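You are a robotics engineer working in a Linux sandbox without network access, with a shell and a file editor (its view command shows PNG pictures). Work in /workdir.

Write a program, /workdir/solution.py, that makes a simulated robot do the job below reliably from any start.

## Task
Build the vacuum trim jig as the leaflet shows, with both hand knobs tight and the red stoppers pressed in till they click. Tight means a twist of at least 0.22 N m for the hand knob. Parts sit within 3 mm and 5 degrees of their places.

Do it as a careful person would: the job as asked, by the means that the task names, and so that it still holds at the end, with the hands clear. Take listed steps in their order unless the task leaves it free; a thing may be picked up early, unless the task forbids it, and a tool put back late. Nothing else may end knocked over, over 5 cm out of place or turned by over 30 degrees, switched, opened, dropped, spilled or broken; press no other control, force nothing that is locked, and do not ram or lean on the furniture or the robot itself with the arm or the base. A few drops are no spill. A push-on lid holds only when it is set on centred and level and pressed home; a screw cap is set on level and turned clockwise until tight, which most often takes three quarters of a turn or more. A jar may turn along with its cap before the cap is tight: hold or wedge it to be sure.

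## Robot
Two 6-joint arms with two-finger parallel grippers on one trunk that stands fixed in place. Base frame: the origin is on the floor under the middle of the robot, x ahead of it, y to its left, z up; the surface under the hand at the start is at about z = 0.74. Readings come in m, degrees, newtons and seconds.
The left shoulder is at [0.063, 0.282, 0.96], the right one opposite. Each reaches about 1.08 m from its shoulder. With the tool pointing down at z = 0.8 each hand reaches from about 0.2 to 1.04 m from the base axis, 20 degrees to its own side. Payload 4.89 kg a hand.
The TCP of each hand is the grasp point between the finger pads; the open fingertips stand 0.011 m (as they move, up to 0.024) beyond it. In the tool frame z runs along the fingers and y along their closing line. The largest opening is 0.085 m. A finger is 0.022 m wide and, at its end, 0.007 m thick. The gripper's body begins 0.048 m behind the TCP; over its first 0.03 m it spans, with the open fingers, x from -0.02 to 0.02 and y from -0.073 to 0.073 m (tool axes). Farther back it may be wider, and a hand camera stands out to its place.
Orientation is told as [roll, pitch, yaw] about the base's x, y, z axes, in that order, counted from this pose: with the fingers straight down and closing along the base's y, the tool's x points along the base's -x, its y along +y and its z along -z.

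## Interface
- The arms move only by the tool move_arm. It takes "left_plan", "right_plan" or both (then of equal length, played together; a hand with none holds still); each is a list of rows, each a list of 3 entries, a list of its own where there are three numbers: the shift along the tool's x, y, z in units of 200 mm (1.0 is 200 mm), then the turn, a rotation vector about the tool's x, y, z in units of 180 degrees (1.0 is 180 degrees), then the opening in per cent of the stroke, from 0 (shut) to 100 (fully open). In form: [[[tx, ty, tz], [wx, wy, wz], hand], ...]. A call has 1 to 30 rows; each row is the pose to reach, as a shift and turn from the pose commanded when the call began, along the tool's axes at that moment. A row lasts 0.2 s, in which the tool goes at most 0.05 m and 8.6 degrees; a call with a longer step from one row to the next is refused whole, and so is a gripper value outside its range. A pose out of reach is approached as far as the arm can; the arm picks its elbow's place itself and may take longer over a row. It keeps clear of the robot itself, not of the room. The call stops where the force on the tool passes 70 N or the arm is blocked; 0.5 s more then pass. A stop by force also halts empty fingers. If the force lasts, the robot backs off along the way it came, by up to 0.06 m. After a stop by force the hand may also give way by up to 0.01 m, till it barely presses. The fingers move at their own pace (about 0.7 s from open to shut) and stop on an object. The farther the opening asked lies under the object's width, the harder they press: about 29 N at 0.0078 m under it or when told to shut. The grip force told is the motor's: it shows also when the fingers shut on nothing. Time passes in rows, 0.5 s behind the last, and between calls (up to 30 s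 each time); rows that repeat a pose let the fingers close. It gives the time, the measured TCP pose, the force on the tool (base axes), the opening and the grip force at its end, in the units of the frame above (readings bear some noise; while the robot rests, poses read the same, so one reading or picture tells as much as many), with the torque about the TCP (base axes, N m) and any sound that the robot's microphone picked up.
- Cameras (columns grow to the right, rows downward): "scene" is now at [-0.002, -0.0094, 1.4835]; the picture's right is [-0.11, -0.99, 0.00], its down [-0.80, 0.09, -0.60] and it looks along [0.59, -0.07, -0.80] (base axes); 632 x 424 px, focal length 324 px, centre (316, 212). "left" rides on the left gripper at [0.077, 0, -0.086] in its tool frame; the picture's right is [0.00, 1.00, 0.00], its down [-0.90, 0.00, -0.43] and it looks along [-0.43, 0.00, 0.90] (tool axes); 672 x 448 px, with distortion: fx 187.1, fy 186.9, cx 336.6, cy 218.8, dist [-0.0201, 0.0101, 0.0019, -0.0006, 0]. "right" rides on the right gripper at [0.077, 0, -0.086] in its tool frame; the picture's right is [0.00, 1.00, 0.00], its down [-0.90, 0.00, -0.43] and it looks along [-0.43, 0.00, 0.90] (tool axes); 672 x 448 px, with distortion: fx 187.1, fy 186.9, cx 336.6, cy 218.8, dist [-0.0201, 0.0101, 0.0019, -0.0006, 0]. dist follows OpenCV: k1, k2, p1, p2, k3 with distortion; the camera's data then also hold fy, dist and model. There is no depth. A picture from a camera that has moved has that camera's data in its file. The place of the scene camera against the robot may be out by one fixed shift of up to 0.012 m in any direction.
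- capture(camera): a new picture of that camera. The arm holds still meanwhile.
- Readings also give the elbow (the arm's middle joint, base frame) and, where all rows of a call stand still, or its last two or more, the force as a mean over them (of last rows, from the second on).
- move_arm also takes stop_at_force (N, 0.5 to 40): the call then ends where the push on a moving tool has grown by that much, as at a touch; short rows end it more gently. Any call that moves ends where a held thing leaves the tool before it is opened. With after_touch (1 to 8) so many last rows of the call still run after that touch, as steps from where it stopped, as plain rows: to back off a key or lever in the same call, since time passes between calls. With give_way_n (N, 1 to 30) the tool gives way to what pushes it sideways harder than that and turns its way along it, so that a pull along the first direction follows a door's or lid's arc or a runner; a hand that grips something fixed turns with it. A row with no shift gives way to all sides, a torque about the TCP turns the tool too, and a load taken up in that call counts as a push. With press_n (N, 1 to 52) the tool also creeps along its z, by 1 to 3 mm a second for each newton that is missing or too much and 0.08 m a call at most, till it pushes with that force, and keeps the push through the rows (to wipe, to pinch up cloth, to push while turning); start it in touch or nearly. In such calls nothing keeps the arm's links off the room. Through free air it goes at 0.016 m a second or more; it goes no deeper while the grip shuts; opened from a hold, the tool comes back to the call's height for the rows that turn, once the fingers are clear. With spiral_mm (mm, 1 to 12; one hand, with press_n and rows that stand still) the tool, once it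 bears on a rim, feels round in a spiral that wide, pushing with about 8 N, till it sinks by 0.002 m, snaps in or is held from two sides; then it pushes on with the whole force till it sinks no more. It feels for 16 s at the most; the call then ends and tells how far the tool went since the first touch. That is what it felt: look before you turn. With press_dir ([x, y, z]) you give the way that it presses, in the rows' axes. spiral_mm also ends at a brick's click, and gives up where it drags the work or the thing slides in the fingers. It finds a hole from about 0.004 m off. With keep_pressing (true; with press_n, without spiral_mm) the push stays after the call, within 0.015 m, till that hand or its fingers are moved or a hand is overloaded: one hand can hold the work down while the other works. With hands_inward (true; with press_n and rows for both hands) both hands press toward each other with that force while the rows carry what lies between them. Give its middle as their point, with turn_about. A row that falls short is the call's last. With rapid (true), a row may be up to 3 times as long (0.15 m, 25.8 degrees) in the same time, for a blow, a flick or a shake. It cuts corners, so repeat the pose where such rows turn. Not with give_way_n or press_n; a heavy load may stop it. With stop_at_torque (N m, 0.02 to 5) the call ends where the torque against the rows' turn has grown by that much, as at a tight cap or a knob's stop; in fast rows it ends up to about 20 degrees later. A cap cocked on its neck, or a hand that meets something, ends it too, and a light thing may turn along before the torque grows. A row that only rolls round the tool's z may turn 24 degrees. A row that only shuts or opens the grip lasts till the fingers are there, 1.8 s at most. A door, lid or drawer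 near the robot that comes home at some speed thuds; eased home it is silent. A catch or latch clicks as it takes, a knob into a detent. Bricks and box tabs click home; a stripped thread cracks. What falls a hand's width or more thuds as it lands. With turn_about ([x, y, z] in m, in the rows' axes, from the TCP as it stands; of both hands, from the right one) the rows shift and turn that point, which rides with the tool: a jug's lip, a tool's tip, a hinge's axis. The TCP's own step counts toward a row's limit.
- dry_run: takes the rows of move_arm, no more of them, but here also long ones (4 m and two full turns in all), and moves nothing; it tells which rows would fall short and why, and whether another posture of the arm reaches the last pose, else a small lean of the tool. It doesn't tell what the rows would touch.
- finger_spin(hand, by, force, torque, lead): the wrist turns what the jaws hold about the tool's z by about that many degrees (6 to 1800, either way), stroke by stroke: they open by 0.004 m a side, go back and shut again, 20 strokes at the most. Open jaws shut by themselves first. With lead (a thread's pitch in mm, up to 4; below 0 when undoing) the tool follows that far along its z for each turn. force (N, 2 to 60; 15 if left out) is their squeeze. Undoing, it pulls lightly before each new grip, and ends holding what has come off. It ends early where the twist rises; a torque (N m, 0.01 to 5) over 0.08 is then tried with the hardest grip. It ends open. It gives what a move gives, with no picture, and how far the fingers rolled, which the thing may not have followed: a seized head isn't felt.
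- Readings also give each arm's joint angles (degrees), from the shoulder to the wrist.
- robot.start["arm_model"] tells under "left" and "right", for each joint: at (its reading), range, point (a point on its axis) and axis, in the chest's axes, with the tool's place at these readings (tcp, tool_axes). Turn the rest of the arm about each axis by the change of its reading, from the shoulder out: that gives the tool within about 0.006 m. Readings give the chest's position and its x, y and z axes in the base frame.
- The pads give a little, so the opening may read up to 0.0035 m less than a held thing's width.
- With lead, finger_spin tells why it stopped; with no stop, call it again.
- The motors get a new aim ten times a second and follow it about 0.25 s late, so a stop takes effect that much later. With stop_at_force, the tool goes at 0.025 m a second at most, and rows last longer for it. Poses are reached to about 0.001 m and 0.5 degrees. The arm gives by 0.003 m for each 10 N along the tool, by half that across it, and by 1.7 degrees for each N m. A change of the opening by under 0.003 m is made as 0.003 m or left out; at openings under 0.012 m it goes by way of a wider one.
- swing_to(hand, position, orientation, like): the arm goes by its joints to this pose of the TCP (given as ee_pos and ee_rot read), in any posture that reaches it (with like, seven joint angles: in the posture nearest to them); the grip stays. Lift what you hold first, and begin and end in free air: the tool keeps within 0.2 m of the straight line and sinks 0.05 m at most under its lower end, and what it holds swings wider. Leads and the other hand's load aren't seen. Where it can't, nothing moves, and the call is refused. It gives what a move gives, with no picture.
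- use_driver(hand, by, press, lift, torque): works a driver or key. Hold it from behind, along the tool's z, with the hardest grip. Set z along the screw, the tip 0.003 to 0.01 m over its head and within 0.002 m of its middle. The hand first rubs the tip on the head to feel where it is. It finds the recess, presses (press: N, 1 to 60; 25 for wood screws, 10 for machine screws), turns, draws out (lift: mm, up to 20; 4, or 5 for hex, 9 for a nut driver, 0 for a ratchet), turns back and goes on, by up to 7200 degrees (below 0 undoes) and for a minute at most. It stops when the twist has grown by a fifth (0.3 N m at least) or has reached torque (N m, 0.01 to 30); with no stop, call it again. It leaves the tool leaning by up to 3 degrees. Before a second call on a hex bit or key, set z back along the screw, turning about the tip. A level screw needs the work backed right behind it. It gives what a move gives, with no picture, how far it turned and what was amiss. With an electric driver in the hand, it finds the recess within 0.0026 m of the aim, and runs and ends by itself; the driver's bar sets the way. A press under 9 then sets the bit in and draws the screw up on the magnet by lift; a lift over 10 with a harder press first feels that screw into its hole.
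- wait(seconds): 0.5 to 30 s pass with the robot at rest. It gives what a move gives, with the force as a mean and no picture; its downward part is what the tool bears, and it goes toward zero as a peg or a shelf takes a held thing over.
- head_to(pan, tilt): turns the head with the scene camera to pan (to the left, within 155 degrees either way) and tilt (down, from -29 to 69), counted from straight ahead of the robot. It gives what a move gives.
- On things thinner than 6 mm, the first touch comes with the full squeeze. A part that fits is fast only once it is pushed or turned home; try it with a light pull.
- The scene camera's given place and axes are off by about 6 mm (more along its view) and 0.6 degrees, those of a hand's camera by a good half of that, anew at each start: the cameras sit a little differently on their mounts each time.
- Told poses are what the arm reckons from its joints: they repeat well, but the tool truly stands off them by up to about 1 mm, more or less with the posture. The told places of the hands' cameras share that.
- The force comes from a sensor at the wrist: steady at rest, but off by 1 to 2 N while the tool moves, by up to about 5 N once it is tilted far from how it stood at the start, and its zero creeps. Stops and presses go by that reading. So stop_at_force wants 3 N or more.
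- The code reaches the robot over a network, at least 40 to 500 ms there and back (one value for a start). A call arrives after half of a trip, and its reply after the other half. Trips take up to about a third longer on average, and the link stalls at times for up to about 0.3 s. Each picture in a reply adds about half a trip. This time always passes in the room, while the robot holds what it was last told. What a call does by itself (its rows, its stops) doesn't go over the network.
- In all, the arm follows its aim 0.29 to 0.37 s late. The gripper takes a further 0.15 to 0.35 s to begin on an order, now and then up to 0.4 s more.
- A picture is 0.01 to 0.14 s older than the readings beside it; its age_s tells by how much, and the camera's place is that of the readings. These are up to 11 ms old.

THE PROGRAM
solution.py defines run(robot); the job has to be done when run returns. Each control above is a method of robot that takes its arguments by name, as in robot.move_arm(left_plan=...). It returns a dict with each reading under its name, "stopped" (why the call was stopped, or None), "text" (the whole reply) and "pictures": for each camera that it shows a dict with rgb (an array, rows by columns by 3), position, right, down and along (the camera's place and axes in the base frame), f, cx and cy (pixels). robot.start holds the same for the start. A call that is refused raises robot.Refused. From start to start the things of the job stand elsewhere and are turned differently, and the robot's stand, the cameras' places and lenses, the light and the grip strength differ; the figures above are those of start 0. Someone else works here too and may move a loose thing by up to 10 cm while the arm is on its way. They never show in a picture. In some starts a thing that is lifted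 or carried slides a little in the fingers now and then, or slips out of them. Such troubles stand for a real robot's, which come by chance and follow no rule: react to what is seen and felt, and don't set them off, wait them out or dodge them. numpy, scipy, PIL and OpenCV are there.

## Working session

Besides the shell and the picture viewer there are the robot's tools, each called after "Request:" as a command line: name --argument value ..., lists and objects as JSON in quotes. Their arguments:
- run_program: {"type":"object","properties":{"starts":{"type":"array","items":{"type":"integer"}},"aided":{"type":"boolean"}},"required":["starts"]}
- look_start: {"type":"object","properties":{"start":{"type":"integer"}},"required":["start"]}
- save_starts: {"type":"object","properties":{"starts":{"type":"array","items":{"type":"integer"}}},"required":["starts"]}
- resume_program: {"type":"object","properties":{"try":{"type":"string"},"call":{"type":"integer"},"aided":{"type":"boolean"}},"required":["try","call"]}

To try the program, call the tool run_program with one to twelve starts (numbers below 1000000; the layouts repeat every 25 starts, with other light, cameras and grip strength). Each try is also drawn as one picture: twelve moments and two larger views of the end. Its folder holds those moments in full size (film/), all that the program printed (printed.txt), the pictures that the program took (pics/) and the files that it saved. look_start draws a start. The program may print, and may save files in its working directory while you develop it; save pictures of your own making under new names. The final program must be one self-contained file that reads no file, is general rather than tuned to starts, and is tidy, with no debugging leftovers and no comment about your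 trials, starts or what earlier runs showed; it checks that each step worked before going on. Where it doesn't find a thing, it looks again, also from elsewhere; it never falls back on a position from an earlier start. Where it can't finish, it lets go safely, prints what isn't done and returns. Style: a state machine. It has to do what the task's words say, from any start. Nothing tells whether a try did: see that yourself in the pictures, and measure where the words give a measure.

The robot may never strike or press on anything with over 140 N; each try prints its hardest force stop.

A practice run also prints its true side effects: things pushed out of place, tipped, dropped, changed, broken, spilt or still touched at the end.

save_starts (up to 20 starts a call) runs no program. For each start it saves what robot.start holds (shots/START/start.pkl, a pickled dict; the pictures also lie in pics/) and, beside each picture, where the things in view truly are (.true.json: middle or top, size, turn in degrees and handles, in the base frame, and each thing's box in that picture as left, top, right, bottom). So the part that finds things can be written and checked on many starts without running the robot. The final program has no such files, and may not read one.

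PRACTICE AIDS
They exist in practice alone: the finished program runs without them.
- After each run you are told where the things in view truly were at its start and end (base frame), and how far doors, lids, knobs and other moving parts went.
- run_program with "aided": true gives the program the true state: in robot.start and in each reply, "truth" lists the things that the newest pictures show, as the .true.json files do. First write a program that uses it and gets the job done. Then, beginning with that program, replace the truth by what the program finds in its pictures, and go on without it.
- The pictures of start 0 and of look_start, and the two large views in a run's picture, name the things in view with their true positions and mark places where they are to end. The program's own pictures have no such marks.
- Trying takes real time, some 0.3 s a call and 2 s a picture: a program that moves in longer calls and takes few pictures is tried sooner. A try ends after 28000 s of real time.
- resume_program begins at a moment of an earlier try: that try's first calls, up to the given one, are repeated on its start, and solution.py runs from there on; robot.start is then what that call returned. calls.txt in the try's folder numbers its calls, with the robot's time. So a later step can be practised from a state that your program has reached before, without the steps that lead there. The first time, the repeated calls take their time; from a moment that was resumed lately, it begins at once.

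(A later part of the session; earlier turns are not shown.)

```bash
cd /workdir; cat src/f_find.py src/g_small.py
```

```text
# ---------------------------------------------------------------- finding large parts

def grid(frame, xs, ys, z):
    return apply(frame, np.stack([*np.meshgrid(xs, ys), np.full((len(ys), len(xs)), z)], -1))


class Region:
    """A rectangle of the bench, in the frame of a pose on its top."""

    def __init__(self, frame, x_range, y_range):
        self.frame, self.x_range, self.y_range = frame, x_range, y_range

    def widened(self, margin):
        return Region(self.frame, *(np.add(bounds, (-margin, margin)) for bounds in (self.x_range, self.y_range)))

    def holds(self, point):
        x, y, _ = apply(inverse(self.frame), point)
        return self.x_range[0] < x < self.x_range[1] and self.y_range[0] < y < self.y_range[1]

    def points(self, pitch, z=0.0):
        return grid(self.frame, np.arange(*self.x_range, pitch), np.arange(*self.y_range, pitch), z)


def peaks(score, count, apart):
    """Rows and columns of the highest local maxima."""
    top = (score == ndimage.maximum_filter(score, 2 * apart + 1)) & (score > 0)
    return np.argwhere(top)[np.argsort(-score[top])[:count]]


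def flat_candidates(views, kind, rest, level, region, count, others):
    """Poses where a part's face at a level over the bench shows alike in all views; rest is how it lies."""
    pitch, shape = 0.003, SHAPES[kind]
    edges, faces = apply(rest, shape.edges[:, :3]), apply(rest, shape.faces[:, :3])
    on_edge = np.abs(edges[:, 2] - level) < MM
    on_face = (np.abs(faces[:, 2] - level) < MM) & (shape.faces[:, 3:6] @ rest[2, :3] > 0.9) & shape.colours.astype(bool)
    names, counts = np.unique(shape.colours[on_face], return_counts=True)
    colour = names[counts.argmax()]
    on_face &= shape.colours == colour
    points = region.points(pitch, level)
    field, weights = np.zeros(points.shape, np.float32), np.zeros(points.shape[:2], np.float32)
    for view in views:
        steep = unit(view.eye - points)[..., 2]
        pixels = view.project(points)
        weight = view.shows(pixels) * ramp(steep, 0.3, 1) ** 2
        image = view.sample(pixels)
        field += weight[..., None] * np.dstack([edge_field(image, 0.08), likeness(colour, image) - 0.7])
        weights += weight
    field /= weights[..., None] + 0.02
    half = int(np.linalg.norm(edges[on_edge, :2], axis=1).max() / pitch) + 3
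    field = np.pad(field, ((half, half), (half, half), (0, 0)))
    best, best_yaw = np.full(weights.shape, -np.inf), np.zeros(weights.shape)
    for yaw in np.arange(0, 180, min(75 / half, 5)):
        R = turn('z', yaw)
        template = np.zeros((2 * half + 1, 2 * half + 1, 3), np.float32)
        column, row = np.rint((edges[on_edge] @ R.T)[:, :2] / pitch + half).astype(int).T
        along = (shape.edges[on_edge, 3:6] @ (R @ rest[:3, :3]).T)[:, :2]
        share = shape.edges[on_edge, 6:] / shape.edges[on_edge, 6].sum()
        np.add.at(template[..., :2], (row, column), doubled(along) * share)
        column, row = np.rint((faces[on_face] @ R.T)[:, :2] / pitch + half).astype(int).T
        np.add.at(template[..., 2], (row, column), 0.7 / on_face.sum())
        score = cv2.matchTemplate(field, cv2.GaussianBlur(template, (0, 0), 0.6), cv2.TM_CCORR)
        best_yaw[score > best] = yaw
        best = np.maximum(best, score)
    for thing in others:
        best[thing.shape.hides(apply(inverse(thing.pose), points - (level - 0.01) * UP), np.array([0, 0, 1.0]))] = -1
    return [pose(points[row, column] - level * UP, region.frame[:3, :3] @ turn('z', best_yaw[row, column])) @ rest
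            for row, column in peaks(best, count, 6)]


def nearest_views(views, thing, count):
    """The views that show most of a thing."""
    points = apply(thing.pose, thing.shape.edges[::4, :3])
    worth = [(view.sees(points) / np.linalg.norm(points - view.eye, axis=1) ** 2).sum() for view in views]
    return [views[k] for k in np.argsort(worth)[::-1][:count]]


def find_flat(views, kinds, rest, level, region, count, others):
    """Rated guesses at parts of one outline, of any of these kinds and turned either way, the best first."""
    guesses = []
    for T in flat_candidates(views, kinds[0], rest, level, region, count, others):
        first = Thing(kinds[0], T)
        mine = nearest_views(views, first, 6)
        refine(mine, [first], FLAT, (4, 2.5, 1.8), others)
        for kind in kinds:
            for flip in (0, 180):
                thing = Thing(kind, twisted(first.pose, np.r_[0, 0, 0, 0, 0, np.radians(flip)], first.middle))
                refine(mine, [thing], FLAT, (1.8, 1.4), others)
                guesses.append((Rating(mine, thing, others), thing))
    return sorted(guesses, key=lambda guess: -guess[0].evidence)


LARGE = ((['rack'], 0, 19), (['long wall'], 0, 63), (['nest'], 0, 12), (['gasket'], 14, 18), (['crown'], 0, 22),
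         (['plain wall', 'baffle', 'hose wall'], 0, 55))    # kinds of one outline, height of their foot and of their top face


def find_large(views, wanted, known, region):
    """The wanted large parts, a kind for each, as far as the views show them."""
    found = []
    for kinds, foot, level in LARGE:
        mine = [kind for kind in wanted if kind in kinds]
        places = []
        for rating, thing in find_flat(views, sorted(set(mine)), pose((0, 0, foot * MM)), level * MM, region,
                                       len(mine) + 2, known + found) if mine else ():
            if rating.borne_out:
                place = next((p for p in places if any(t.touches(thing.middle, 0.004) or gap(t.pose, thing.pose)[0] < 0.012
                                                       for _, t in p.values())), None)
                if place is None:
                    places.append(place := {})
                place.setdefault(thing.kind, (rating.evidence + 1e4, thing))
        worth = np.array([[place.get(kind, [0])[0] for kind in mine] for place in places]).reshape(len(places), len(mine))
        found += [places[row][mine[column]][1] for row, column in zip(*linear_sum_assignment(-worth)) if worth[row, column]]
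    return found


def find_leaflet(view, bench):
    """The leaflet's stand behind the base, as the pose whose page is brightest against what lies round it."""
    rim = SHAPES['leaflet'].edges[::4, :3]
    page = SHAPES['leaflet'].edges[:, :3].mean(0)
    best = bench @ pose((0, 0.3, 0))
    for step, counts in ((0.02, (14, 6, 4)), (0.008, (4, 4, 3)), (0.003, (4, 4, 3))):
        poses = np.array([best @ flat_pose(x * step, y * step, 0, yaw * step * 250)
                          for x, y, yaw in product(*(range(-n, n + 1) for n in counts))])
        inside, outside = (np.einsum('hij,nj->hni', poses[:, :3, :3], page + (1 + k * (3 * step + 0.015)) * (rim - page))
                           + poses[:, None, :3, 3] for k in (-1, 1))
        within, without = view.project(inside), view.project(outside)
        whiter = likeness('white', view.sample(within)) - likeness('white', view.sample(without))
        best = poses[(whiter * view.shows(within) * view.shows(without)).sum(1).argmax()]
    return Thing('leaflet', best)


# ---------------------------------------------------------------- finding small parts

RESTING_TILTS = {'ball': (0, 92), 'bushing': (0, 77, 180), 'stopper': (0, 69, 180), 'dowel': (0, 90),
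                 'ring': (0, 90), 'knob': (0, 102, 180)}
SMALL = tuple(RESTING_TILTS)
TWO_ENDED = ('dowel', 'ring')


def novelty(view):
    """Where a picture shows colours, or edges of many directions, that no known thing accounts for."""
    usable = view.open & (view.strange >= 0)
    field = edge_field(cv2.GaussianBlur(view.smooth, (0, 0), 0.6) / view.camera.white, 0.07)
    field *= (cv2.erode(np.uint8(usable & ~view.known_edges.any(2)), np.ones((3, 3), np.uint8)) > 0)[..., None]
    strength = cv2.GaussianBlur(np.linalg.norm(field, axis=2), (0, 0), 5)
    corners = strength - 0.8 * np.linalg.norm(cv2.GaussianBlur(field, (0, 0), 5), axis=2)
    strange = cv2.GaussianBlur(view.strange * usable, (0, 0), 5)
    return corners * (0.5 + strange) + 0.08 * strange ** 2


def loose_spots(views, known, region, count):
    """Points in space where all views agree that something unknown lies."""
    points = np.array([region.points(0.004, level) for level in (0.008, 0.02, 0.032)])
    ground = top_of([t for t in known if t.kind in ('base', 'nest')], points[0].reshape(-1, 3)) - TABLE
    points += ground.reshape(*points.shape[1:3], 1) * UP
    total, weights = np.zeros(points.shape[:3]), np.zeros(points.shape[:3])
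    for view in views:
        seen = np.linalg.norm(points - view.eye, axis=-1) < 0.33
        seen[seen] = view.sees(points[seen], known)
        column, row = np.rint(view.project(points[seen])).astype(int).T
        weight = np.linalg.norm(points[seen] - view.eye, axis=1) ** -3
        total[seen] += weight * np.log(novelty(view)[row, column] + 0.02)
        weights[seen] += weight
    score = np.exp((total + 15 * np.log(0.02)) / (weights + 15)) - 0.04
    return [points[score[:, row, column].argmax(), row, column] for row, column in peaks(score.max(0), count, 3)]


@cache
def attitudes(kind):
    """Rotations that cover all ways in which a small part can lie."""
    count, spins = (200, range(0, 180, 15)) if kind == 'knob' else (420, [0])
    heights, bearings = 1 - 2 * np.arange(count) / (count - 1), np.arange(count) * 137.508
    return np.array([turn('z', bearing) @ turn('x', np.degrees(np.arccos(height))) @ turn('z', spin)
                     for height, bearing in zip(heights, bearings) for spin in spins
                     if height > -0.01 or kind not in TWO_ENDED])


class Patch:
    """The part of a view round a point, as a camera aimed at that point would show it, at 1 mm a pixel."""

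    BODY, SHIFT = 28, 22

    def __init__(self, view, centre, others):
        self.sight = centre - view.eye
        self.distance = np.linalg.norm(self.sight)
        self.axes = aligning(UP, unit(self.sight))
        self.zoom = view.focal[0] / self.distance * MM / 3
        steps = np.arange(-self.BODY - self.SHIFT, self.BODY + self.SHIFT + 1) * MM
        points = grid(pose(centre, self.axes), steps, steps, 0)
        pixels = view.project(points)
        self.image, self.strange = view.sample(pixels), np.maximum(read(view.strange, pixels), 0)
        known = read(view.known_edges, pixels, cv2.INTER_NEAREST)
        fresh = ramp((known * unit(read(edge_field(view.smooth, 1), pixels))).sum(-1), 0.85, 0.4)
        self.edges = edge_field(self.image, 0.04) * fresh[..., None]
        nearer = points + (view.eye - points) * 0.02 / self.distance
        self.seen = view.sees(nearer.reshape(-1, 3), [t for t in others if t.kind in SMALL or t.middle[2] > centre[2]])
        self.seen = self.seen.reshape(points.shape[:2])

    def amount(self, colour):
        """The area in square mm that has this colour, near the middle."""
        core = slice(self.SHIFT + 10, -self.SHIFT - 10)
        return (likeness(colour, self.image) * self.strange * self.seen)[core, core].sum()

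    def cells(self, offsets):
        local = offsets @ self.axes
        xy = local[..., :2] * self.distance / (self.distance + local[..., 2:])
        column, row = np.moveaxis(np.clip(np.rint(xy / MM), -self.BODY, self.BODY).astype(int) + self.BODY, -1, 0)
        return row * (2 * self.BODY + 1) + column

    def scores(self, shape, rotations, offsets):
        """The evidence for a shape in each of the rotations, with its middle at each of the offsets."""
        side = 2 * self.BODY + 1
        colours = sorted(set(shape.colours) - {None})
        layers = np.dstack([self.edges, np.ones(self.seen.shape)]
                           + [worth_of(c, self.image, self.strange) for c in colours]) * self.seen[..., None]
        layers = cv2.GaussianBlur(np.float32(layers), (0, 0), 0.8)
        windows = np.lib.stride_tricks.sliding_window_view(layers, (side, side), (0, 1))[::2, ::2]
        eyes = shape.middle - self.sight @ rotations
        points, along, length = shape.outline(eyes)
        along = (along @ rotations.transpose(0, 2, 1) @ self.axes)[..., :2]
        length = length * np.linalg.norm(along, axis=-1) / MM * self.zoom
        edge_cells = self.cells((points - shape.middle) @ rotations.transpose(0, 2, 1))
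        face_cells = self.cells((shape.faces[:, :3] - shape.middle) @ rotations.transpose(0, 2, 1))
        face_layer = 3 + np.array([colours.index(c) if c else 0 for c in shape.colours])
        direction = doubled(along)
        values = np.c_[length * direction[..., 0], length * direction[..., 1], -0.2 * length,
                       shape.showing(eyes) / MM ** 2 * self.zoom ** 2]
        cells = np.c_[edge_cells, edge_cells + side ** 2, edge_cells + 2 * side ** 2, face_cells + face_layer * side ** 2]
        used = values != 0
        templates = sparse.csr_matrix((np.float32(values[used]), cells[used], np.r_[0, np.cumsum(used.sum(1))]),
                                      (len(rotations), layers.shape[2] * side ** 2))
        scores = templates @ np.ascontiguousarray(windows.reshape(len(windows) ** 2, -1).T)
        shifts = np.clip(np.rint((offsets @ self.axes)[:, :2] / MM / 2 + self.SHIFT / 2), 0, self.SHIFT).astype(int)
        return scores[:, shifts[:, 1] * (self.SHIFT + 1) + shifts[:, 0]]


def views_of(views, point, count, others):
    """The nearest views that see a point, from sides as different as may be."""
    around = point + np.r_[np.eye(3), -np.eye(3)[:2]] * 0.008
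    worth = {view: view.sees(around, others).mean() ** 2 / np.linalg.norm(point - view.eye) ** 2 for view in views}
    chosen = []
    while len(chosen) < count and worth and max(worth.values()) > 0:
        best = max(worth, key=worth.get)
        chosen.append(best)
        worth = {view: value * ramp(angle_between(view.eye - point, best.eye - point), -5, 25)
                 for view, value in worth.items() if view is not best}
    return chosen


def top_of(things, points):
    """The height of the highest of the things, or of the bench, at these points."""
    top = np.full(len(points), TABLE)
    for thing in things:
        near = np.flatnonzero(np.linalg.norm((points - thing.middle)[:, :2], axis=1) < thing.shape.radius)
        back = inverse(thing.pose)
        above = apply(back, np.c_[points[near, :2], np.full(len(near), 2.0)])
        for solid in thing.shape.solids if len(near) else ():
            enter, leave = crossing(solid, above, -back[:3, 2])
            top[near] = np.maximum(top[near], np.where(enter < leave, 2.0003 - enter, 0))
    return top


def unlikeliness(thing, others):
    """What speaks against a pose of a small part: that it floats, or sinks into something, or is a rare one."""
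    tilt = angle_between(thing.pose[:3, 2], UP)
    if thing.corners[:, 2].max() < top_of(others, thing.middle[None])[0] + 0.006:
        return np.inf
    room = clearance(thing.shape.hull, thing.pose[None], others).min() / MM
    sunk = (TABLE - thing.corners[:, 2].min()) / MM if tilt < 3 else -room
    rare = 8 * (3 < tilt < 177) + 14 * (thing.kind == 'ring' and 20 < tilt < 160) + 20 * (thing.kind == 'ball' and tilt > 110)
    return rare + 4 * max(room - 1.2, 0) + 4 * max(sunk - 2, 0)


class Guess:
    """A small part at a pose, with what the pictures and its support say for it."""

    def __init__(self, views, thing, others):
        self.thing, self.rating = thing, Rating(views, thing, others)
        self.worth = self.rating.evidence - unlikeliness(thing, others)


def rest_on(thing, others):
    """Lets a part down onto what is just under it, or lifts it out of that; tells whether there is such a thing."""
    lifts = np.arange(-4, 4.1, 0.25) * MM
    free = clearance(thing.shape.hull, np.array([shifted(thing.pose, z * UP) for z in lifts]), others).min(0) > -1e-4
    if free[0] or not free[-1]:
        return False
    thing.pose = shifted(thing.pose, lifts[free][0] * UP)
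    return True


def settled(views, thing, others):
    """Refines a small part; where it lies about as such parts come to rest, it is taken to lie just so."""
    refine(views, [thing], FREE, NEAR, others)
    if thing.kind in TWO_ENDED and thing.pose[2, 2] < 0:
        thing.pose = thing.pose @ pose(2 * thing.shape.middle, turn('x', 180))
    R = thing.pose[:3, :3]
    bearing = np.degrees(np.arctan2(R[1, 2], R[0, 2])) + 90
    if thing.kind != 'knob':
        thing.pose[:3, :3] = turn('z', bearing) @ turn('x', angle_between(R[:, 2], UP))
    free = Guess(views, thing, others)
    for tilt in RESTING_TILTS[thing.kind]:
        rest = turn('z', bearing if 0 < tilt < 180 else yaw_of(R)) @ turn('x', tilt)
        off = min(gap(pose(R=R), pose(R=rest @ turn('z', spin)))[1] for spin in (0, 180))
        if (off if thing.kind == 'knob' else angle_between(R[:, 2], rest[:, 2])) < (30 if tilt % 180 == 0 else 12):
            resting = Thing(thing.kind, pose(thing.middle - rest @ thing.shape.middle, rest))
            refine(views, [resting], spread(0.005, (0.001, 0.001, 10)), NEAR, others)
            if rest_on(resting, others):
                refine(views, [resting], spread((0.005, 0.005, 0.0004), (0.001, 0.001, 10)), NEAR[1:], others)
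            guess = Guess(views, resting, others)
            if guess.worth > free.worth - 0.04 * free.rating.length:
                return guess
    return free


def identify(views, spot, kinds, others):
    """Guesses at the small part near a spot: the best for each of the kinds that its colour allows."""
    views = views_of(views, spot, 4, others)
    patches = [Patch(view, spot, others) for view in views]
    if len(patches) < 2:
        return []
    steps = np.arange(-14, 15, 2) * MM
    offsets = np.array(list(product(steps, steps, np.arange(-26, 15, 2) * MM)))
    ground = top_of(others, grid(pose(spot), 2 * steps, 2 * steps, 0).reshape(-1, 3)).max()
    guesses = []
    for kind in kinds:
        shape, rotations = SHAPES[kind], attitudes(kind)
        colour, least = {'stopper': ('red', 50), 'bushing': ('brass', 80), 'knob': ('black', 120)}.get(kind, ('grey', 25))
        if np.mean([patch.amount(colour) for patch in patches]) < least:
            continue
        scores = np.concatenate([sum(patch.scores(shape, rotations[k:k + 420], offsets) for patch in patches)
                                 for k in range(0, len(rotations), 420)])
        foot = (rotations[:, 2] @ (shape.corners - shape.middle).T).min(1)[:, None] + spot[2] + offsets[:, 2]
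        scores[(foot < TABLE - 0.003) | (foot > ground + 0.004)] = -np.inf
        best, place = scores.max(1), scores.argmax(1)
        tilts = np.degrees(np.arccos(rotations[:, 2, 2]))
        bands = [np.flatnonzero((tilts >= low) & (tilts < high)) for low, high in pairwise((0, 1, 58, 95, 135, 181))]
        starts = [band[best[band].argmax()] for band in bands if len(band)]
        tries = [settled(views, Thing(kind, pose(spot + offsets[place[k]] - rotations[k] @ shape.middle, rotations[k])),
                         others) for k in starts if best[k] > max(0.5 * best.max(), 0)]
        guesses += sorted(tries, key=lambda guess: -guess.worth)[:1]
    return guesses


def find_small(views, wanted, known, region):
    """The wanted small parts, a kind for each, as far as the views show them."""
    found, wanted = [], list(wanted)

    def accept(guesses, least):
        for guess in sorted(guesses, key=lambda guess: -guess.worth):
            thing = guess.thing
            if guess.worth > least and thing.kind in wanted and not any(t.touches(thing.middle, 0.003) for t in found):
                found.append(thing)
                wanted.remove(thing.kind)

    for least in (24, 10):
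        if wanted:
            fresh, guesses = [view.discounting(known + found) for view in views], []
            for spot in loose_spots(fresh, known + found, region, len(wanted) + 5):
                if wanted and not any(thing.touches(spot, 0.004) for thing in found):
                    guesses += identify(fresh, spot, sorted(set(wanted)), known + found)
                    accept(guesses, 70 if {'bushing', 'knob', 'ring', 'stopper'} & set(wanted) else 35)
            accept(guesses, least)
    return found


def has_gone(views, thing, others):
    """Whether the views show that a thing is no longer at its place; one that was only nudged is followed."""
    views = views_of(views, thing.middle, 3, others) if thing.kind in SMALL else nearest_views(views, thing, 3)
    if not views:
        return False
    nudged = Thing(thing.kind, thing.pose)
    refine(views, [nudged], NUDGED, NEAR, others)
    rating = Rating(views, nudged, others)
    if rating.length > 20 and rating.edges > 0.55:
        thing.pose = nudged.pose
    return rating.length > 20 and (rating.edges < 0.38 or rating.colour < 0.35)
```

```bash
cd /workdir; cat src/h_plan.py src/i_arm.py
```

```text
# ---------------------------------------------------------------- how to hold and move a part

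LEAST_GAP, WIDEST_GAP = 0.003, 0.007    # between an open finger and the part
KNOB_SWING = 0.056                      # the opening at which the fingers swing round a knob's bar
ROUND = ('ball', 'bushing', 'stopper', 'ring', 'dowel')
HALF_TURN = ('knob', 'baffle', 'plain wall', 'gasket', 'crown')


def faces(width, half, low, high, turns=(0,), places=(0,), frame=np.eye(4)):
    """Opposite faces that the fingers can take, square to y (mm): their length, bottom and top, and places on them."""
    return width, half, low, high, places, [frame @ pose(R=turn('z', degrees)) for degrees in turns]


GRIP_FACES = {
    'ball': [faces(16, 0, 14, 24)],
    'bushing': [faces(24, 0, 15.5, 24)],
    'stopper': [faces(18, 0, 9, 21)],
    'ring': [faces(22, 0, 0, 10)],
    'dowel': [faces(10, 0, 13, 34)],
    'knob': [faces(12, 18, 17, 30, places=(-12, 0, 12)), faces(44, 3, 14, 30, [90]),
             faces(30, 6, -5, 5, [0, 180], frame=pose((0, 0, 0.015), turn('x', 90)))],
    'long wall': [faces(16, 110, 33, 63, [0, 180], (-80, -60, -40, -20, 0, 20, 40, 60, 80))],
    'hose wall': [faces(15, 48, 30, 55, [90, 270], (-28, -22, 0, 22, 28))],
    'baffle': [faces(15, 48, 37, 55, [90])],
    'plain wall': [faces(15, 48, 30, 55, [90], (-28, -22, 0, 22, 28))],
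    'gasket': [faces(16, 66, 0, 4, [0, 180], (-51, -38, -24, 0, 24, 38, 51), pose((0, 0.052, 0)))],
    'nest': [faces(42, 38, 12, 28, [0, 180])],
    'crown': [faces(42, 38, 0, 22)],
}


def symmetric(kind, T, any_turn=False):
    """All poses in which a part lies just as it does at this one."""
    turns = range(0, 360, 15 if kind in ROUND or any_turn else 180 if kind in HALF_TURN else 360)
    poses = [T @ pose(R=turn('z', degrees)) for degrees in turns]
    if kind in TWO_ENDED:
        poses += [S @ pose(2 * SHAPES[kind].middle, turn('x', 180)) for S in poses]
    return np.array(poses)


class Grasps:
    """Ways to hold a part at one width: poses of the tool on the part, and how poor a hold each of them gives."""

    def __init__(self, kind, width, tools, costs):
        self.width = width
        self.hull, self.wanted = hand_hull(width + 0.001, width + 2 * LEAST_GAP)
        keep = (SHAPES[kind].hull.distance(self.hull, tools) >= self.wanted).all(0)
        self.tools, self.cost = tools[keep], costs[keep]


def pad_depth(points, width):
    """How far points, given in the tool's frame, lie within the outline of the pads."""
    beyond = points[:, 2] - fingertip(width)
    return np.minimum(0.011 - np.abs(points[:, 0]), np.minimum(-beyond, beyond + 0.036))


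@cache
def face_grasps(kind):
    """All grasps that lay the pads flat on faces of a part."""
    groups = []
    for width, half, low, high, places, frames in GRIP_FACES[kind]:
        face = np.array([(u, 0, z) for u in np.arange(-half, half + 1, 2) for z in np.arange(low + 0.5, high)]) * MM
        tilts = range(-165, 181, 15) if kind in SMALL else range(-50, 51, 10)
        tools = np.array([pose((place * MM, 0, (low + high) / 2 * MM), turn('y', tilt) @ FINGERS_DOWN)
                          @ pose((aside * MM, 0, depth * MM - fingertip(width * MM)))
                          for tilt, place, aside, depth
                          in product(tilts, places, range(-9, 10, 3) if half < 10 else [0], range(0, 17, 2))])
        weights = np.array([ramp(pad_depth(apply(back, face), width * MM), 0, 0.003) for back in inverse(tools)])
        share = weights.sum(1) / weights.sum(1).max()
        lever = weights @ face[:, 0] / (weights.sum(1) + 1e-9)
        costs = (4 * (1 - share) ** 2 + (lever / 0.04) ** 2)[share > 0.3]
        groups.append(Grasps(kind, width * MM, np.concatenate([frame @ tools[share > 0.3] for frame in frames]),
                             np.tile(costs, len(frames))))
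    return groups


def pinches(thing):
    """Grasps from above on whatever of a part lies opposite, for parts whose faces the fingers can't get at."""
    points, found = apply(thing.pose, thing.shape.faces[:, :3]), {}
    for bearing, lean, aside, depth in product(range(0, 360, 15), (-30, -15, 0, 15, 30), (-6, 0, 6), range(-3, 10, 3)):
        tool = pose(thing.middle, turn('z', bearing) @ turn('y', lean) @ FINGERS_DOWN) @ pose((aside * MM, 0, (depth - 24) * MM))
        local = apply(inverse(tool), points)
        local = local[pad_depth(local, 0.02) > 0]
        if len(local) > 10:
            ends = [local[side * local[:, 1] > (side * local[:, 1]).max() - 0.001].mean(0) for side in (-1, 1)]
            slant, span = angle_between(ends[1] - ends[0], (0, 1, 0)), np.ptp(local[:, 1])
            if slant < 22 and span > 0.008 and pad_depth(np.array(ends), 0.02).min() > 0.002:
                width = np.ceil(span / 0.003) * 0.003
                tool = tool @ pose((0, np.mean(ends, 0)[1], 0.024 - fingertip(width)))
                off = np.linalg.norm(np.cross(apply(inverse(tool), thing.middle) - ends[0], unit(ends[1] - ends[0])))
                found.setdefault(width, []).append((inverse(thing.pose) @ tool, (slant / 12) ** 2 + (off / 0.008) ** 2))
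    return [Grasps(thing.kind, width, *map(np.array, zip(*ways))) for width, ways in found.items()]


def backed_off(tool, distance):
    """The tool drawn back as nearly straight up as the planes of its pads allow."""
    return shifted(tool, distance * unit(UP - tool[2, 1] * tool[:3, 1]))


def hand_room(arm, hull, wanted, tools, obstacles):
    """The room that hand and wrist have to spare at each of the tool's poses."""
    room = (clearance(hull, tools, obstacles) - wanted).min(0)
    for joints in arm.kinematics.wrist_joints(arm.kinematics.stance(tools)):
        poses = np.tile(np.eye(4), (len(tools), 1, 1))
        poses[:, :3, 3] = joints
        room = np.minimum(room, clearance(WRIST_HOUSING, poses, obstacles)[0])
    return room


def strain(arm, grasps, tools, obstacles, lift):
    """How awkward each of the tool's poses is for an arm; infinite where it can't be taken, or lifted from there."""
    stance = arm.kinematics.stance(tools)
    slack = np.minimum(arm.kinematics.slack(stance), arm.kinematics.slack(stance + (0, 0, lift, 0, 0, 0)))
    tilt = np.degrees(np.arccos(np.clip(-tools[:, 2, 2], -1, 1)))
    usable = (slack > 0) & (tools[:, 2, 3] + fingertip(grasps.width) * tools[:, 2, 2] - 0.011 * np.abs(tools[:, 2, 0]) > TABLE)
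    room = np.zeros(len(tools))
    room[usable] = hand_room(arm, grasps.hull, grasps.wanted, tools[usable], obstacles)
    cost = ((tilt / 42) ** 2 + 10 * tools[:, 2, 1] ** 2 + (stance[:, 5] / 165) ** 6 + 0.1 * (stance[:, 5] / 90) ** 2
            + ramp(slack, 0.015, 0) + 1.5 * ramp(room, 0.005, 0.0008) ** 3)
    for T in arm.shunned:
        alike = (np.abs(tools[:, :3, 1] @ T[:3, 1]) > 0.9) & (tools[:, :3, 2] @ T[:3, 2] > 0.97)
        cost += 3 * alike * ramp(np.linalg.norm(tools[:, :3, 3] - T[:3, 3], axis=1), 0.02, 0)
    return np.where(room > 0.0008, cost, np.inf)


def stroke_strain(arm, grasps, tools, axis, obstacles):
    """How awkward it is to screw a knob down by half turns that begin at each of the tool's poses."""
    wide = copy(grasps)
    wide.hull, wide.wanted = hand_hull(grasps.width, KNOB_SWING)
    cost = (np.degrees(np.arccos(np.clip(-tools[:, 2, 2], -1, 1))) / 12) ** 2
    cost[(arm.kinematics.stance(tools)[:, 5] < 14) | (np.abs(tools[:, 2, 1]) > 0.01) | (grasps.width > 0.02)] = np.inf
    for degrees in range(0, 181, 20):
        usable = np.isfinite(cost)
        turned = turned_about(np.eye(4), axis, -degrees) @ tools[usable]
        cost[usable] += strain(arm, wide, turned, obstacles, 0.007) / 10
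    return cost


class Stop:
    """A place where a part is taken up or set down: for each arm and grasp, its best pose there and the cost."""

    def __init__(self, groups, poses, extras, arms, obstacles, screwed=False):
        self.ways = [(arm, grasps, k) for arm in arms for grasps in groups for k in range(len(grasps.tools))]
        costs = []
        for arm, grasps in product(arms, groups):
            upward = np.einsum('pi,gij->jpg', poses[:, 2, :3], grasps.tools[:, :3, :3])
            row, column = np.nonzero((upward[2] < -0.44) & (np.abs(upward[1]) < 0.6))
            costs.append(np.full(upward.shape[1:], np.inf))
            tools = poses[row] @ grasps.tools[column]
            cost = strain(arm, grasps, tools, obstacles, 0.025 if screwed else 0.05) + grasps.cost[column] / 2
            for stud in np.unique(poses[:, :3, 3], axis=0) if screwed else ():
                mine = np.isfinite(cost) & (poses[row, :3, 3] == stud).all(1)
                cost[mine] += stroke_strain(arm, grasps, tools[mine], stud, obstacles)
            costs[-1][row, column] = cost
        costs = np.concatenate(costs, 1) + np.reshape(extras, (-1, 1))
        self.poses, self.best, self.cost = poses, costs.argmin(0), costs.min(0)


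class Transfer:
    """The best way to take a part from one stop to another in one grasp."""

    def __init__(self, source, target):
        costs = source.cost + target.cost
        k = costs.argmin()
        self.cost = costs[k]
        self.arm, self.grasps, row = source.ways[k]
        self.grasp = self.grasps.tools[row]
        self.start, self.end, self.choice = source.poses[source.best[k]], target.poses[target.best[k]], target.best[k]


def resting_poses(kind):
    """The poses in which a part lies still on the bench, over the origin, and how unsafe each is."""
    poses, risks, shape = [], [], SHAPES[kind]
    for tilt in RESTING_TILTS.get(kind, (0,)):
        for yaw in range(0, 360 if tilt % 180 or kind not in HALF_TURN else 180, 360 if kind in ROUND and not tilt % 180 else 30):
            R = turn('z', yaw) @ turn('x', tilt)
            poses.append(pose(-R @ shape.middle * (1, 1, 0) - (shape.corners @ R[2]).min() * UP, R))
            risks.append({'ball': 2, 'dowel': 1, 'gasket': 6}.get(kind, 0) * (tilt == 0))
    return poses, risks


def room_for(kind, poses, obstacles):
    """How far a part is from the obstacles at each of the poses."""
    return np.min([thing.shape.hull.distance(SHAPES[kind].hull, inverse(thing.pose) @ poses).min(0) for thing in obstacles], 0)


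def free_spots(kind, region, obstacles, arms, count):
    """Places on the bench with much room for a part, far enough apart and in easy reach."""
    points = region.points(0.02).reshape(-1, 3)
    probe = Hull([np.array([[0, 0, 0.004], [0, 0, 0.05]])], SIDES)
    room = np.min([thing.shape.hull.distance(probe, inverse(thing.pose) @ np.array([pose(p) for p in points]))[0]
                   for thing in obstacles], axis=0)
    far = np.array([np.linalg.norm((points - arm.kinematics.shoulder)[:, :2], axis=1) for arm in arms])
    spots = []
    for distance in (*far, far.max(0)) * count:
        worth = np.minimum(room, SHAPES[kind].radius + 0.06) - 0.25 * np.maximum(distance - 0.62, 0)
        spots.append(points[worth.argmax()])
        room = np.where(np.linalg.norm(points - spots[-1], axis=1) < 0.07, 0, room)
    return spots


def resting_places(kind, region, obstacles, arms):
    """Poses in which a part can lie on the bench with room round it, and how unsafe each is."""
    for spot in free_spots(kind, region, obstacles, arms, 2):
        for T, risk in zip(*resting_poses(kind)):
            T = shifted(T, spot)
            if room_for(kind, T[None], obstacles)[0] > 0.012:
                yield T, risk


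def relay_transfer(kind, source, target, arms, obstacles, region):
    """The first leg of the best way to the target on which the part is set down and taken anew, and its whole cost."""
    arrivals, departures = [], []
    for T, risk in resting_places(kind, region, obstacles, arms):
        departures.append(Stop(face_grasps(kind), symmetric(kind, T), 1 + risk, arms, obstacles))
        arrivals.append(departures[-1])
        if kind in ROUND and abs(T[2, 2]) < 0.9:
            level = pose(T[:3, 3] * (1, 1, 0) + (TABLE + 0.018) * UP, turn('z', yaw_of(T)) @ turn('x', 90))
            poses = np.r_[symmetric(kind, T), symmetric(kind, level)]
            arrivals[-1] = Stop(face_grasps(kind), poses, np.repeat([1, 3], len(poses) // 2), arms, obstacles)
    onward = np.array([(stop.cost + target.cost).min() for stop in departures])
    between = np.array([[(a.cost + b.cost).min() for b in arrivals] for a in departures])
    for _ in range(2 if arrivals else 0):
        onward = np.minimum(onward, (between + onward).min(1))
    legs = [(Transfer(source, stop), rest) for stop, rest in zip(arrivals, onward)]
    return min(((leg, leg.cost + rest) for leg, rest in legs), key=lambda way: way[1], default=(None, np.inf))


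def pinch_transfer(thing, arms, obstacles, region):
    """The best way to pinch a part as it lies and to put it down, lying just so, where there is room."""
    groups, foot = pinches(thing), thing.corners[:, 2].min()
    centred = shifted(thing.pose, (0.002 - foot) * UP - thing.middle * (1, 1, 0))
    poses = [flat_pose(*spot, yaw) @ centred for spot in free_spots(thing.kind, region, obstacles, arms, 1)
             for yaw in range(0, 360, 45)]
    stops = [Stop(groups, np.array(options), 0, arms, obstacles) for options in ([thing.pose], poses) if groups]
    return Transfer(*stops) if stops else None


def way_down(arm, grasps, origin, obstacles, region):
    """The best pose at which to let go of the part in a hand, as it is held now."""
    kind, held = arm.load.kind, copy(grasps)
    held.tools, held.cost = inverse(arm.hold)[None], np.zeros(1)
    places = list(resting_places(kind, region, obstacles, [arm])) + [(origin, 4)]
    options = [(shifted(S, drop * UP), risk + 400 * drop) for T, risk in places for S in symmetric(kind, T)
               for drop in (0, 0.004, 0.01, 0.025)]
    poses, risks = map(np.array, zip(*options))
    stop = Stop([held], poses, risks, [arm], obstacles)
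    return poses[stop.best[0]] if np.isfinite(stop.cost[0]) else shifted(origin, 0.02 * UP)


def press_pose(arm, stopper, obstacles):
    """The tool's pose at which the shut fingertips stand on a stopper: upright if they can, or else by an edge."""
    tools = np.array([pose(0.0215 * UP, turn('y', tilt) @ FINGERS_DOWN) @ pose((0.011 * np.sign(tilt), 0, -fingertip(0)))
                      for tilt in (0, -10, 10, -20, 20, -30, 30)])
    poses = symmetric('stopper', stopper.pose)
    turns = [gap(T @ tools[0], arm.aim)[1] / 200 for T in poses]
    stop = Stop([Grasps('stopper', 0, tools, np.zeros(len(tools)))], poses, turns, [arm], obstacles)
    way = Transfer(stop, stop)
    if not np.isfinite(way.cost):
        raise Upset('the hand finds no way to press a stopper')
    return way.start @ way.grasp


def shift_into_reach(base, tools, arms, obstacles):
    """The shortest free shift of the base that lets an arm take each of the tool's poses, which go along with it."""
    steps = np.arange(-40, 41, 2) * MM
    for shift in sorted(grid(np.eye(4), steps, steps, 0).reshape(-1, 3), key=np.linalg.norm):
        moved = np.array([shifted(T, shift) for T in tools])
        slack = np.max([arm.kinematics.slack(arm.kinematics.stance(moved)) for arm in arms], 0)
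        if np.linalg.norm(shift) <= 0.04 and slack.min() > 0.003:
            way = np.array([shifted(base.pose, share * shift) for share in np.linspace(0, 1, 6)])
            room = room_for('base', way, obstacles)
            if room.min() >= min(room[0], 0.004):
                return shift
    return np.zeros(3)


# ---------------------------------------------------------------- moving an arm

STROKE = 0.085
BRISK, GENTLE, SLOW, CREEP = (0.08, 18), (0.05, 12), (0.005, 2), (0.0015, 1)    # m and degrees a row


class Upset(Exception):
    """Something has happened that the running state can't go on from."""


def between(A, B, share):
    return pose(A[:3, 3] + share * (B[:3, 3] - A[:3, 3]), A[:3, :3] @ from_rotvec(share * rotvec(A[:3, :3].T @ B[:3, :3])))


def paced(path, pace):
    """Rows along a path that start and end gently."""
    effort = np.r_[0, np.cumsum([max(np.divide(gap(a, b), pace)) for a, b in pairwise(path)])]
    shares = np.linspace(0, 1, int(1.5 * effort[-1]) + 2)[1:-1]
    marks = np.interp(shares ** 2 * (3 - 2 * shares) * effort[-1], effort, np.arange(len(path)))
    return [between(path[int(mark)], path[int(mark) + 1], mark % 1) for mark in marks] + [path[-1]]


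class Arm:
    """One arm with its camera, the pose and opening that it was last told, and what it holds."""

    def __init__(self, robot, hand):
        self.robot, self.hand, self.reading = robot, hand, robot.start
        self.kinematics, self.camera = Kinematics(hand, robot.start), Camera()
        self.aim, self.opening = self.tool, STROKE
        self.load = self.hold = None
        self.shunned = []    # poses at which a grasp has failed
        self.home = self.kinematics.tool(np.array([95 * self.kinematics.side, 0.3, TABLE + 0.31, 0, 0, 0]))

    @property
    def tool(self):
        turned = Rotation.from_euler('xyz', self.reading[self.hand + '_ee_rot'], degrees=True)
        return pose(self.reading[self.hand + '_ee_pos'], turned.as_matrix() @ FINGERS_DOWN)

    @property
    def width(self):
        return self.reading[self.hand + '_width']

    @property
    def force(self):
        return np.array(self.reading[self.hand + '_ft_force'])

    @property
    def torque(self):
        return np.array(self.reading[self.hand + '_torque'])

    def play(self, steps, **options):
        """Goes through poses and openings, one a row; tells whether the touch or twist that was asked for came."""
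        for first in range(0, len(steps), 30):
            goal, rows = self.aim, []
            for step in steps[first:first + 30]:
                goal, self.opening = (step, self.opening) if np.ndim(step) else (goal, float(np.clip(step, 0, STROKE)))
                change = inverse(self.aim) @ goal
                rows.append([(change[:3, 3] / 0.2).tolist(), (rotvec(change[:3, :3]) / np.pi).tolist(),
                             100 * self.opening / STROKE])
            self.reading = self.robot.move_arm(**{self.hand + '_plan': rows}, **options)
            stopped = self.reading['stopped']
            drifted = 'rapid' in options and max(np.divide(gap(self.tool, goal), (0.001, 0.6))) > 1
            replaced = stopped or 'press_n' in options or 'out of reach' in self.reading['text']
            self.aim = self.tool if drifted or replaced else goal
            note('   play', self.hand[0], len(rows), options, 'off', (self.tool - goal)[:3, 3] * 1e3, 'F', self.force, 'w %.1f' % (self.width * 1e3), (self.reading['stopped'] or '').replace('the force on the tool changed by as much as was asked', 'FORCE').split('; the commanded')[0], extra(self.reading))  #D
            if self.load:
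                self.load.pose = self.tool @ self.hold
            if stopped and 'asked' not in stopped:
                raise Upset(stopped)
            if stopped:
                return True
        return False

    def move(self, goal, pace=GENTLE):
        """Goes straight to a pose through free air."""
        self.play(paced([self.aim, goal], pace), rapid=True)

    def feel(self, path, pace, force):
        """Goes evenly along a path; tells whether it met something."""
        rows = []
        for start, end in pairwise([self.aim, *path]):
            count = int(max(np.divide(gap(start, end), pace))) + 1
            rows += [between(start, end, (k + 1) / count) for k in range(count)]
        return self.play(rows, stop_at_force=force)

    def settle(self, goal, points):
        """Goes to a pose so closely that these points of the load stand right over their places.

        The arm makes no step under a millimetre, so it comes up to the pose again and again till it lands well.
        """
        points, middle = apply(self.hold, points), apply(self.hold, np.mean(points, 0))
        self.move(goal)
        for count in range(1, 14):
            miss = np.linalg.norm((apply(goal, points) - apply(self.tool, points))[:, :2], axis=1).max()
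            note('   settle %d %.2f' % (count, miss * 1e3))  #D
            if miss < (0.3 + 0.025 * count) * MM:
                return
            error = np.r_[(apply(goal, middle) - apply(self.tool, middle))[:2], 0, 0, 0,
                          rotvec(goal[:3, :3] @ self.tool[:3, :3].T)[2]]
            aim = twisted(self.aim, error / min(count, 3), apply(self.tool, middle))
            away = twisted(aim, spread((0.002, 0.002, 0.003), (0, 0, 1.2)), aim[:3, 3])
            self.play([away, away, aim])

    def lower(self, way, pace, force):
        return self.feel([shifted(self.aim, -way * UP)], pace, force)

    def look(self):
        view = View(self.robot.capture(camera=self.hand)['pictures'][self.hand], self.camera, self.width)
        if self.load:
            self.load.pose = view.tool @ self.hold
        return view

    def room(self, tools, obstacles):
        """The room that hand and load have to spare at each of the tool's poses."""
        width = round(self.width, 3)
        room = hand_room(self, *hand_hull(*sorted((width, width if self.load else round(self.opening, 3)))), tools, obstacles)
        return np.minimum(room, clearance(self.load.shape.hull, tools @ self.hold, obstacles).min(0)) if self.load else room

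    def within_reach(self, stances):
        """The poses of stances, each drawn in or pushed out as far as the arm needs to take it."""
        shifts = np.outer(sorted(np.arange(-150, 151) * 0.002, key=abs), (0, 1, 0, 0, 0, 0))
        first = (self.kinematics.slack(stances[:, None] + shifts) >= -0.002).argmax(1)
        return np.array([self.kinematics.tool(stance) for stance in stances + shifts[first]])

    def route(self, goal, obstacles):
        """The legs of a way to a pose: up, across and down, as low as clears the obstacles."""
        start, end = (self.kinematics.stance(T) for T in (self.aim, goal))
        shares = np.linspace(0, 1, int(max(gap(self.aim, goal)[0] / 0.015, np.abs(end - start).max() / 6)) + 3)[:, None]
        line = np.array([self.kinematics.tool(stance) for stance in start + shares * (end - start)])
        line[:, :3, 3] = self.aim[:3, 3] + shares * (goal[:3, 3] - self.aim[:3, 3])
        line = self.kinematics.stance(line)
        hang = max(self.tool[2, 3] - self.load.corners[:, 2].min(), 0.024) if self.load else 0.024
        ways = []
        for height in max(TABLE + 0.07 + hang, min(start[2], end[2])) + np.arange(0, 0.24, 0.015):
            raised = line.copy()
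            raised[:, 2] = np.maximum(line[:, 2], height)
            across = self.within_reach(raised)
            ways.append((min(self.room(across, obstacles).min(), 0.007) - 0.002 * height, raised, across))
            if ways[-1][0] >= 0.007 - 0.002 * height:
                break
        _, raised, across = max(ways, key=lambda way: way[0])
        up, down = (self.within_reach(np.linspace(a, b, 12)) for a, b in ((start, raised[0]), (raised[-1], end)))
        note('  route %.3f room %.1f' % (raised[:, 2].max(), 1e3 * self.room(across, obstacles).min()), end)  #D
        return [leg for leg in ([self.aim, *up[1:]], across, [*down[:-1], goal]) if max(gap(leg[0], leg[-1])) > 1e-4]

    def travel(self, goal, obstacles):
        """Goes to a pose over the obstacles."""
        calls = [[]]
        for leg in self.route(goal, obstacles):
            rows = paced(leg, GENTLE if self.load else BRISK)
            if len(calls[-1]) + len(rows) > 30:
                calls.append([])
            calls[-1] += rows
        for rows in calls:
            self.play(rows, rapid=True)

    def viewpoint(self, point, height, slant, obstacles, spins=range(-150, 151, 30), earlier=()):
        """Cost and pose of the best view of a point, slant degrees off the fingers' line, unlike the earlier views."""
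        way = point - self.kinematics.shoulder
        pan = np.degrees(np.arctan2(way[1], way[0])) + 9 * self.kinematics.side
        tools, costs = [], []
        for lean, spin, rise in product((-24, -12, 0, 12, 24, 36), spins, (0, 0.03, 0.07, 0.15)):
            R = turn('z', pan) @ turn('y', -lean) @ turn('z', spin) @ FINGERS_DOWN
            sight, offset = R @ turn('y', -slant)[:, 2], R @ CAMERA_MOUNT[:3, 3]
            eye = point + sight * (height + rise + offset[2] - point[2]) / sight[2]
            tools.append(pose(eye - offset, R))
            alike = max((ramp(angle_between(eye - point, view.eye - point), 45, 0) for view in earlier), default=0)
            costs.append(abs(lean) / 40 + rise / 0.05 + 3 * alike + 2 * ramp(sight[2], -0.8, -0.5))
        tools, stances = np.array(tools), self.kinematics.stance(np.array(tools))
        costs = np.array(costs) + np.abs(stances[:, 5] - self.kinematics.stance(self.aim)[5]) / 400
        around = point + np.r_[np.eye(3), -np.eye(3)[:2]] * 0.008
        others = [thing for thing in obstacles if not thing.touches(point, 0.002)]
        usable = np.flatnonzero(self.kinematics.slack(stances) > 0)
        usable = usable[self.room(tools[usable], obstacles) > 0.006]
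        hidden = [hidden_by(others, around, (tools[k] @ CAMERA_MOUNT)[:3, 3]).mean() for k in usable]
        return min(zip(costs[usable] + 6 * np.array(hidden), tools[usable]), key=lambda way: way[0], default=(np.inf, None))
```

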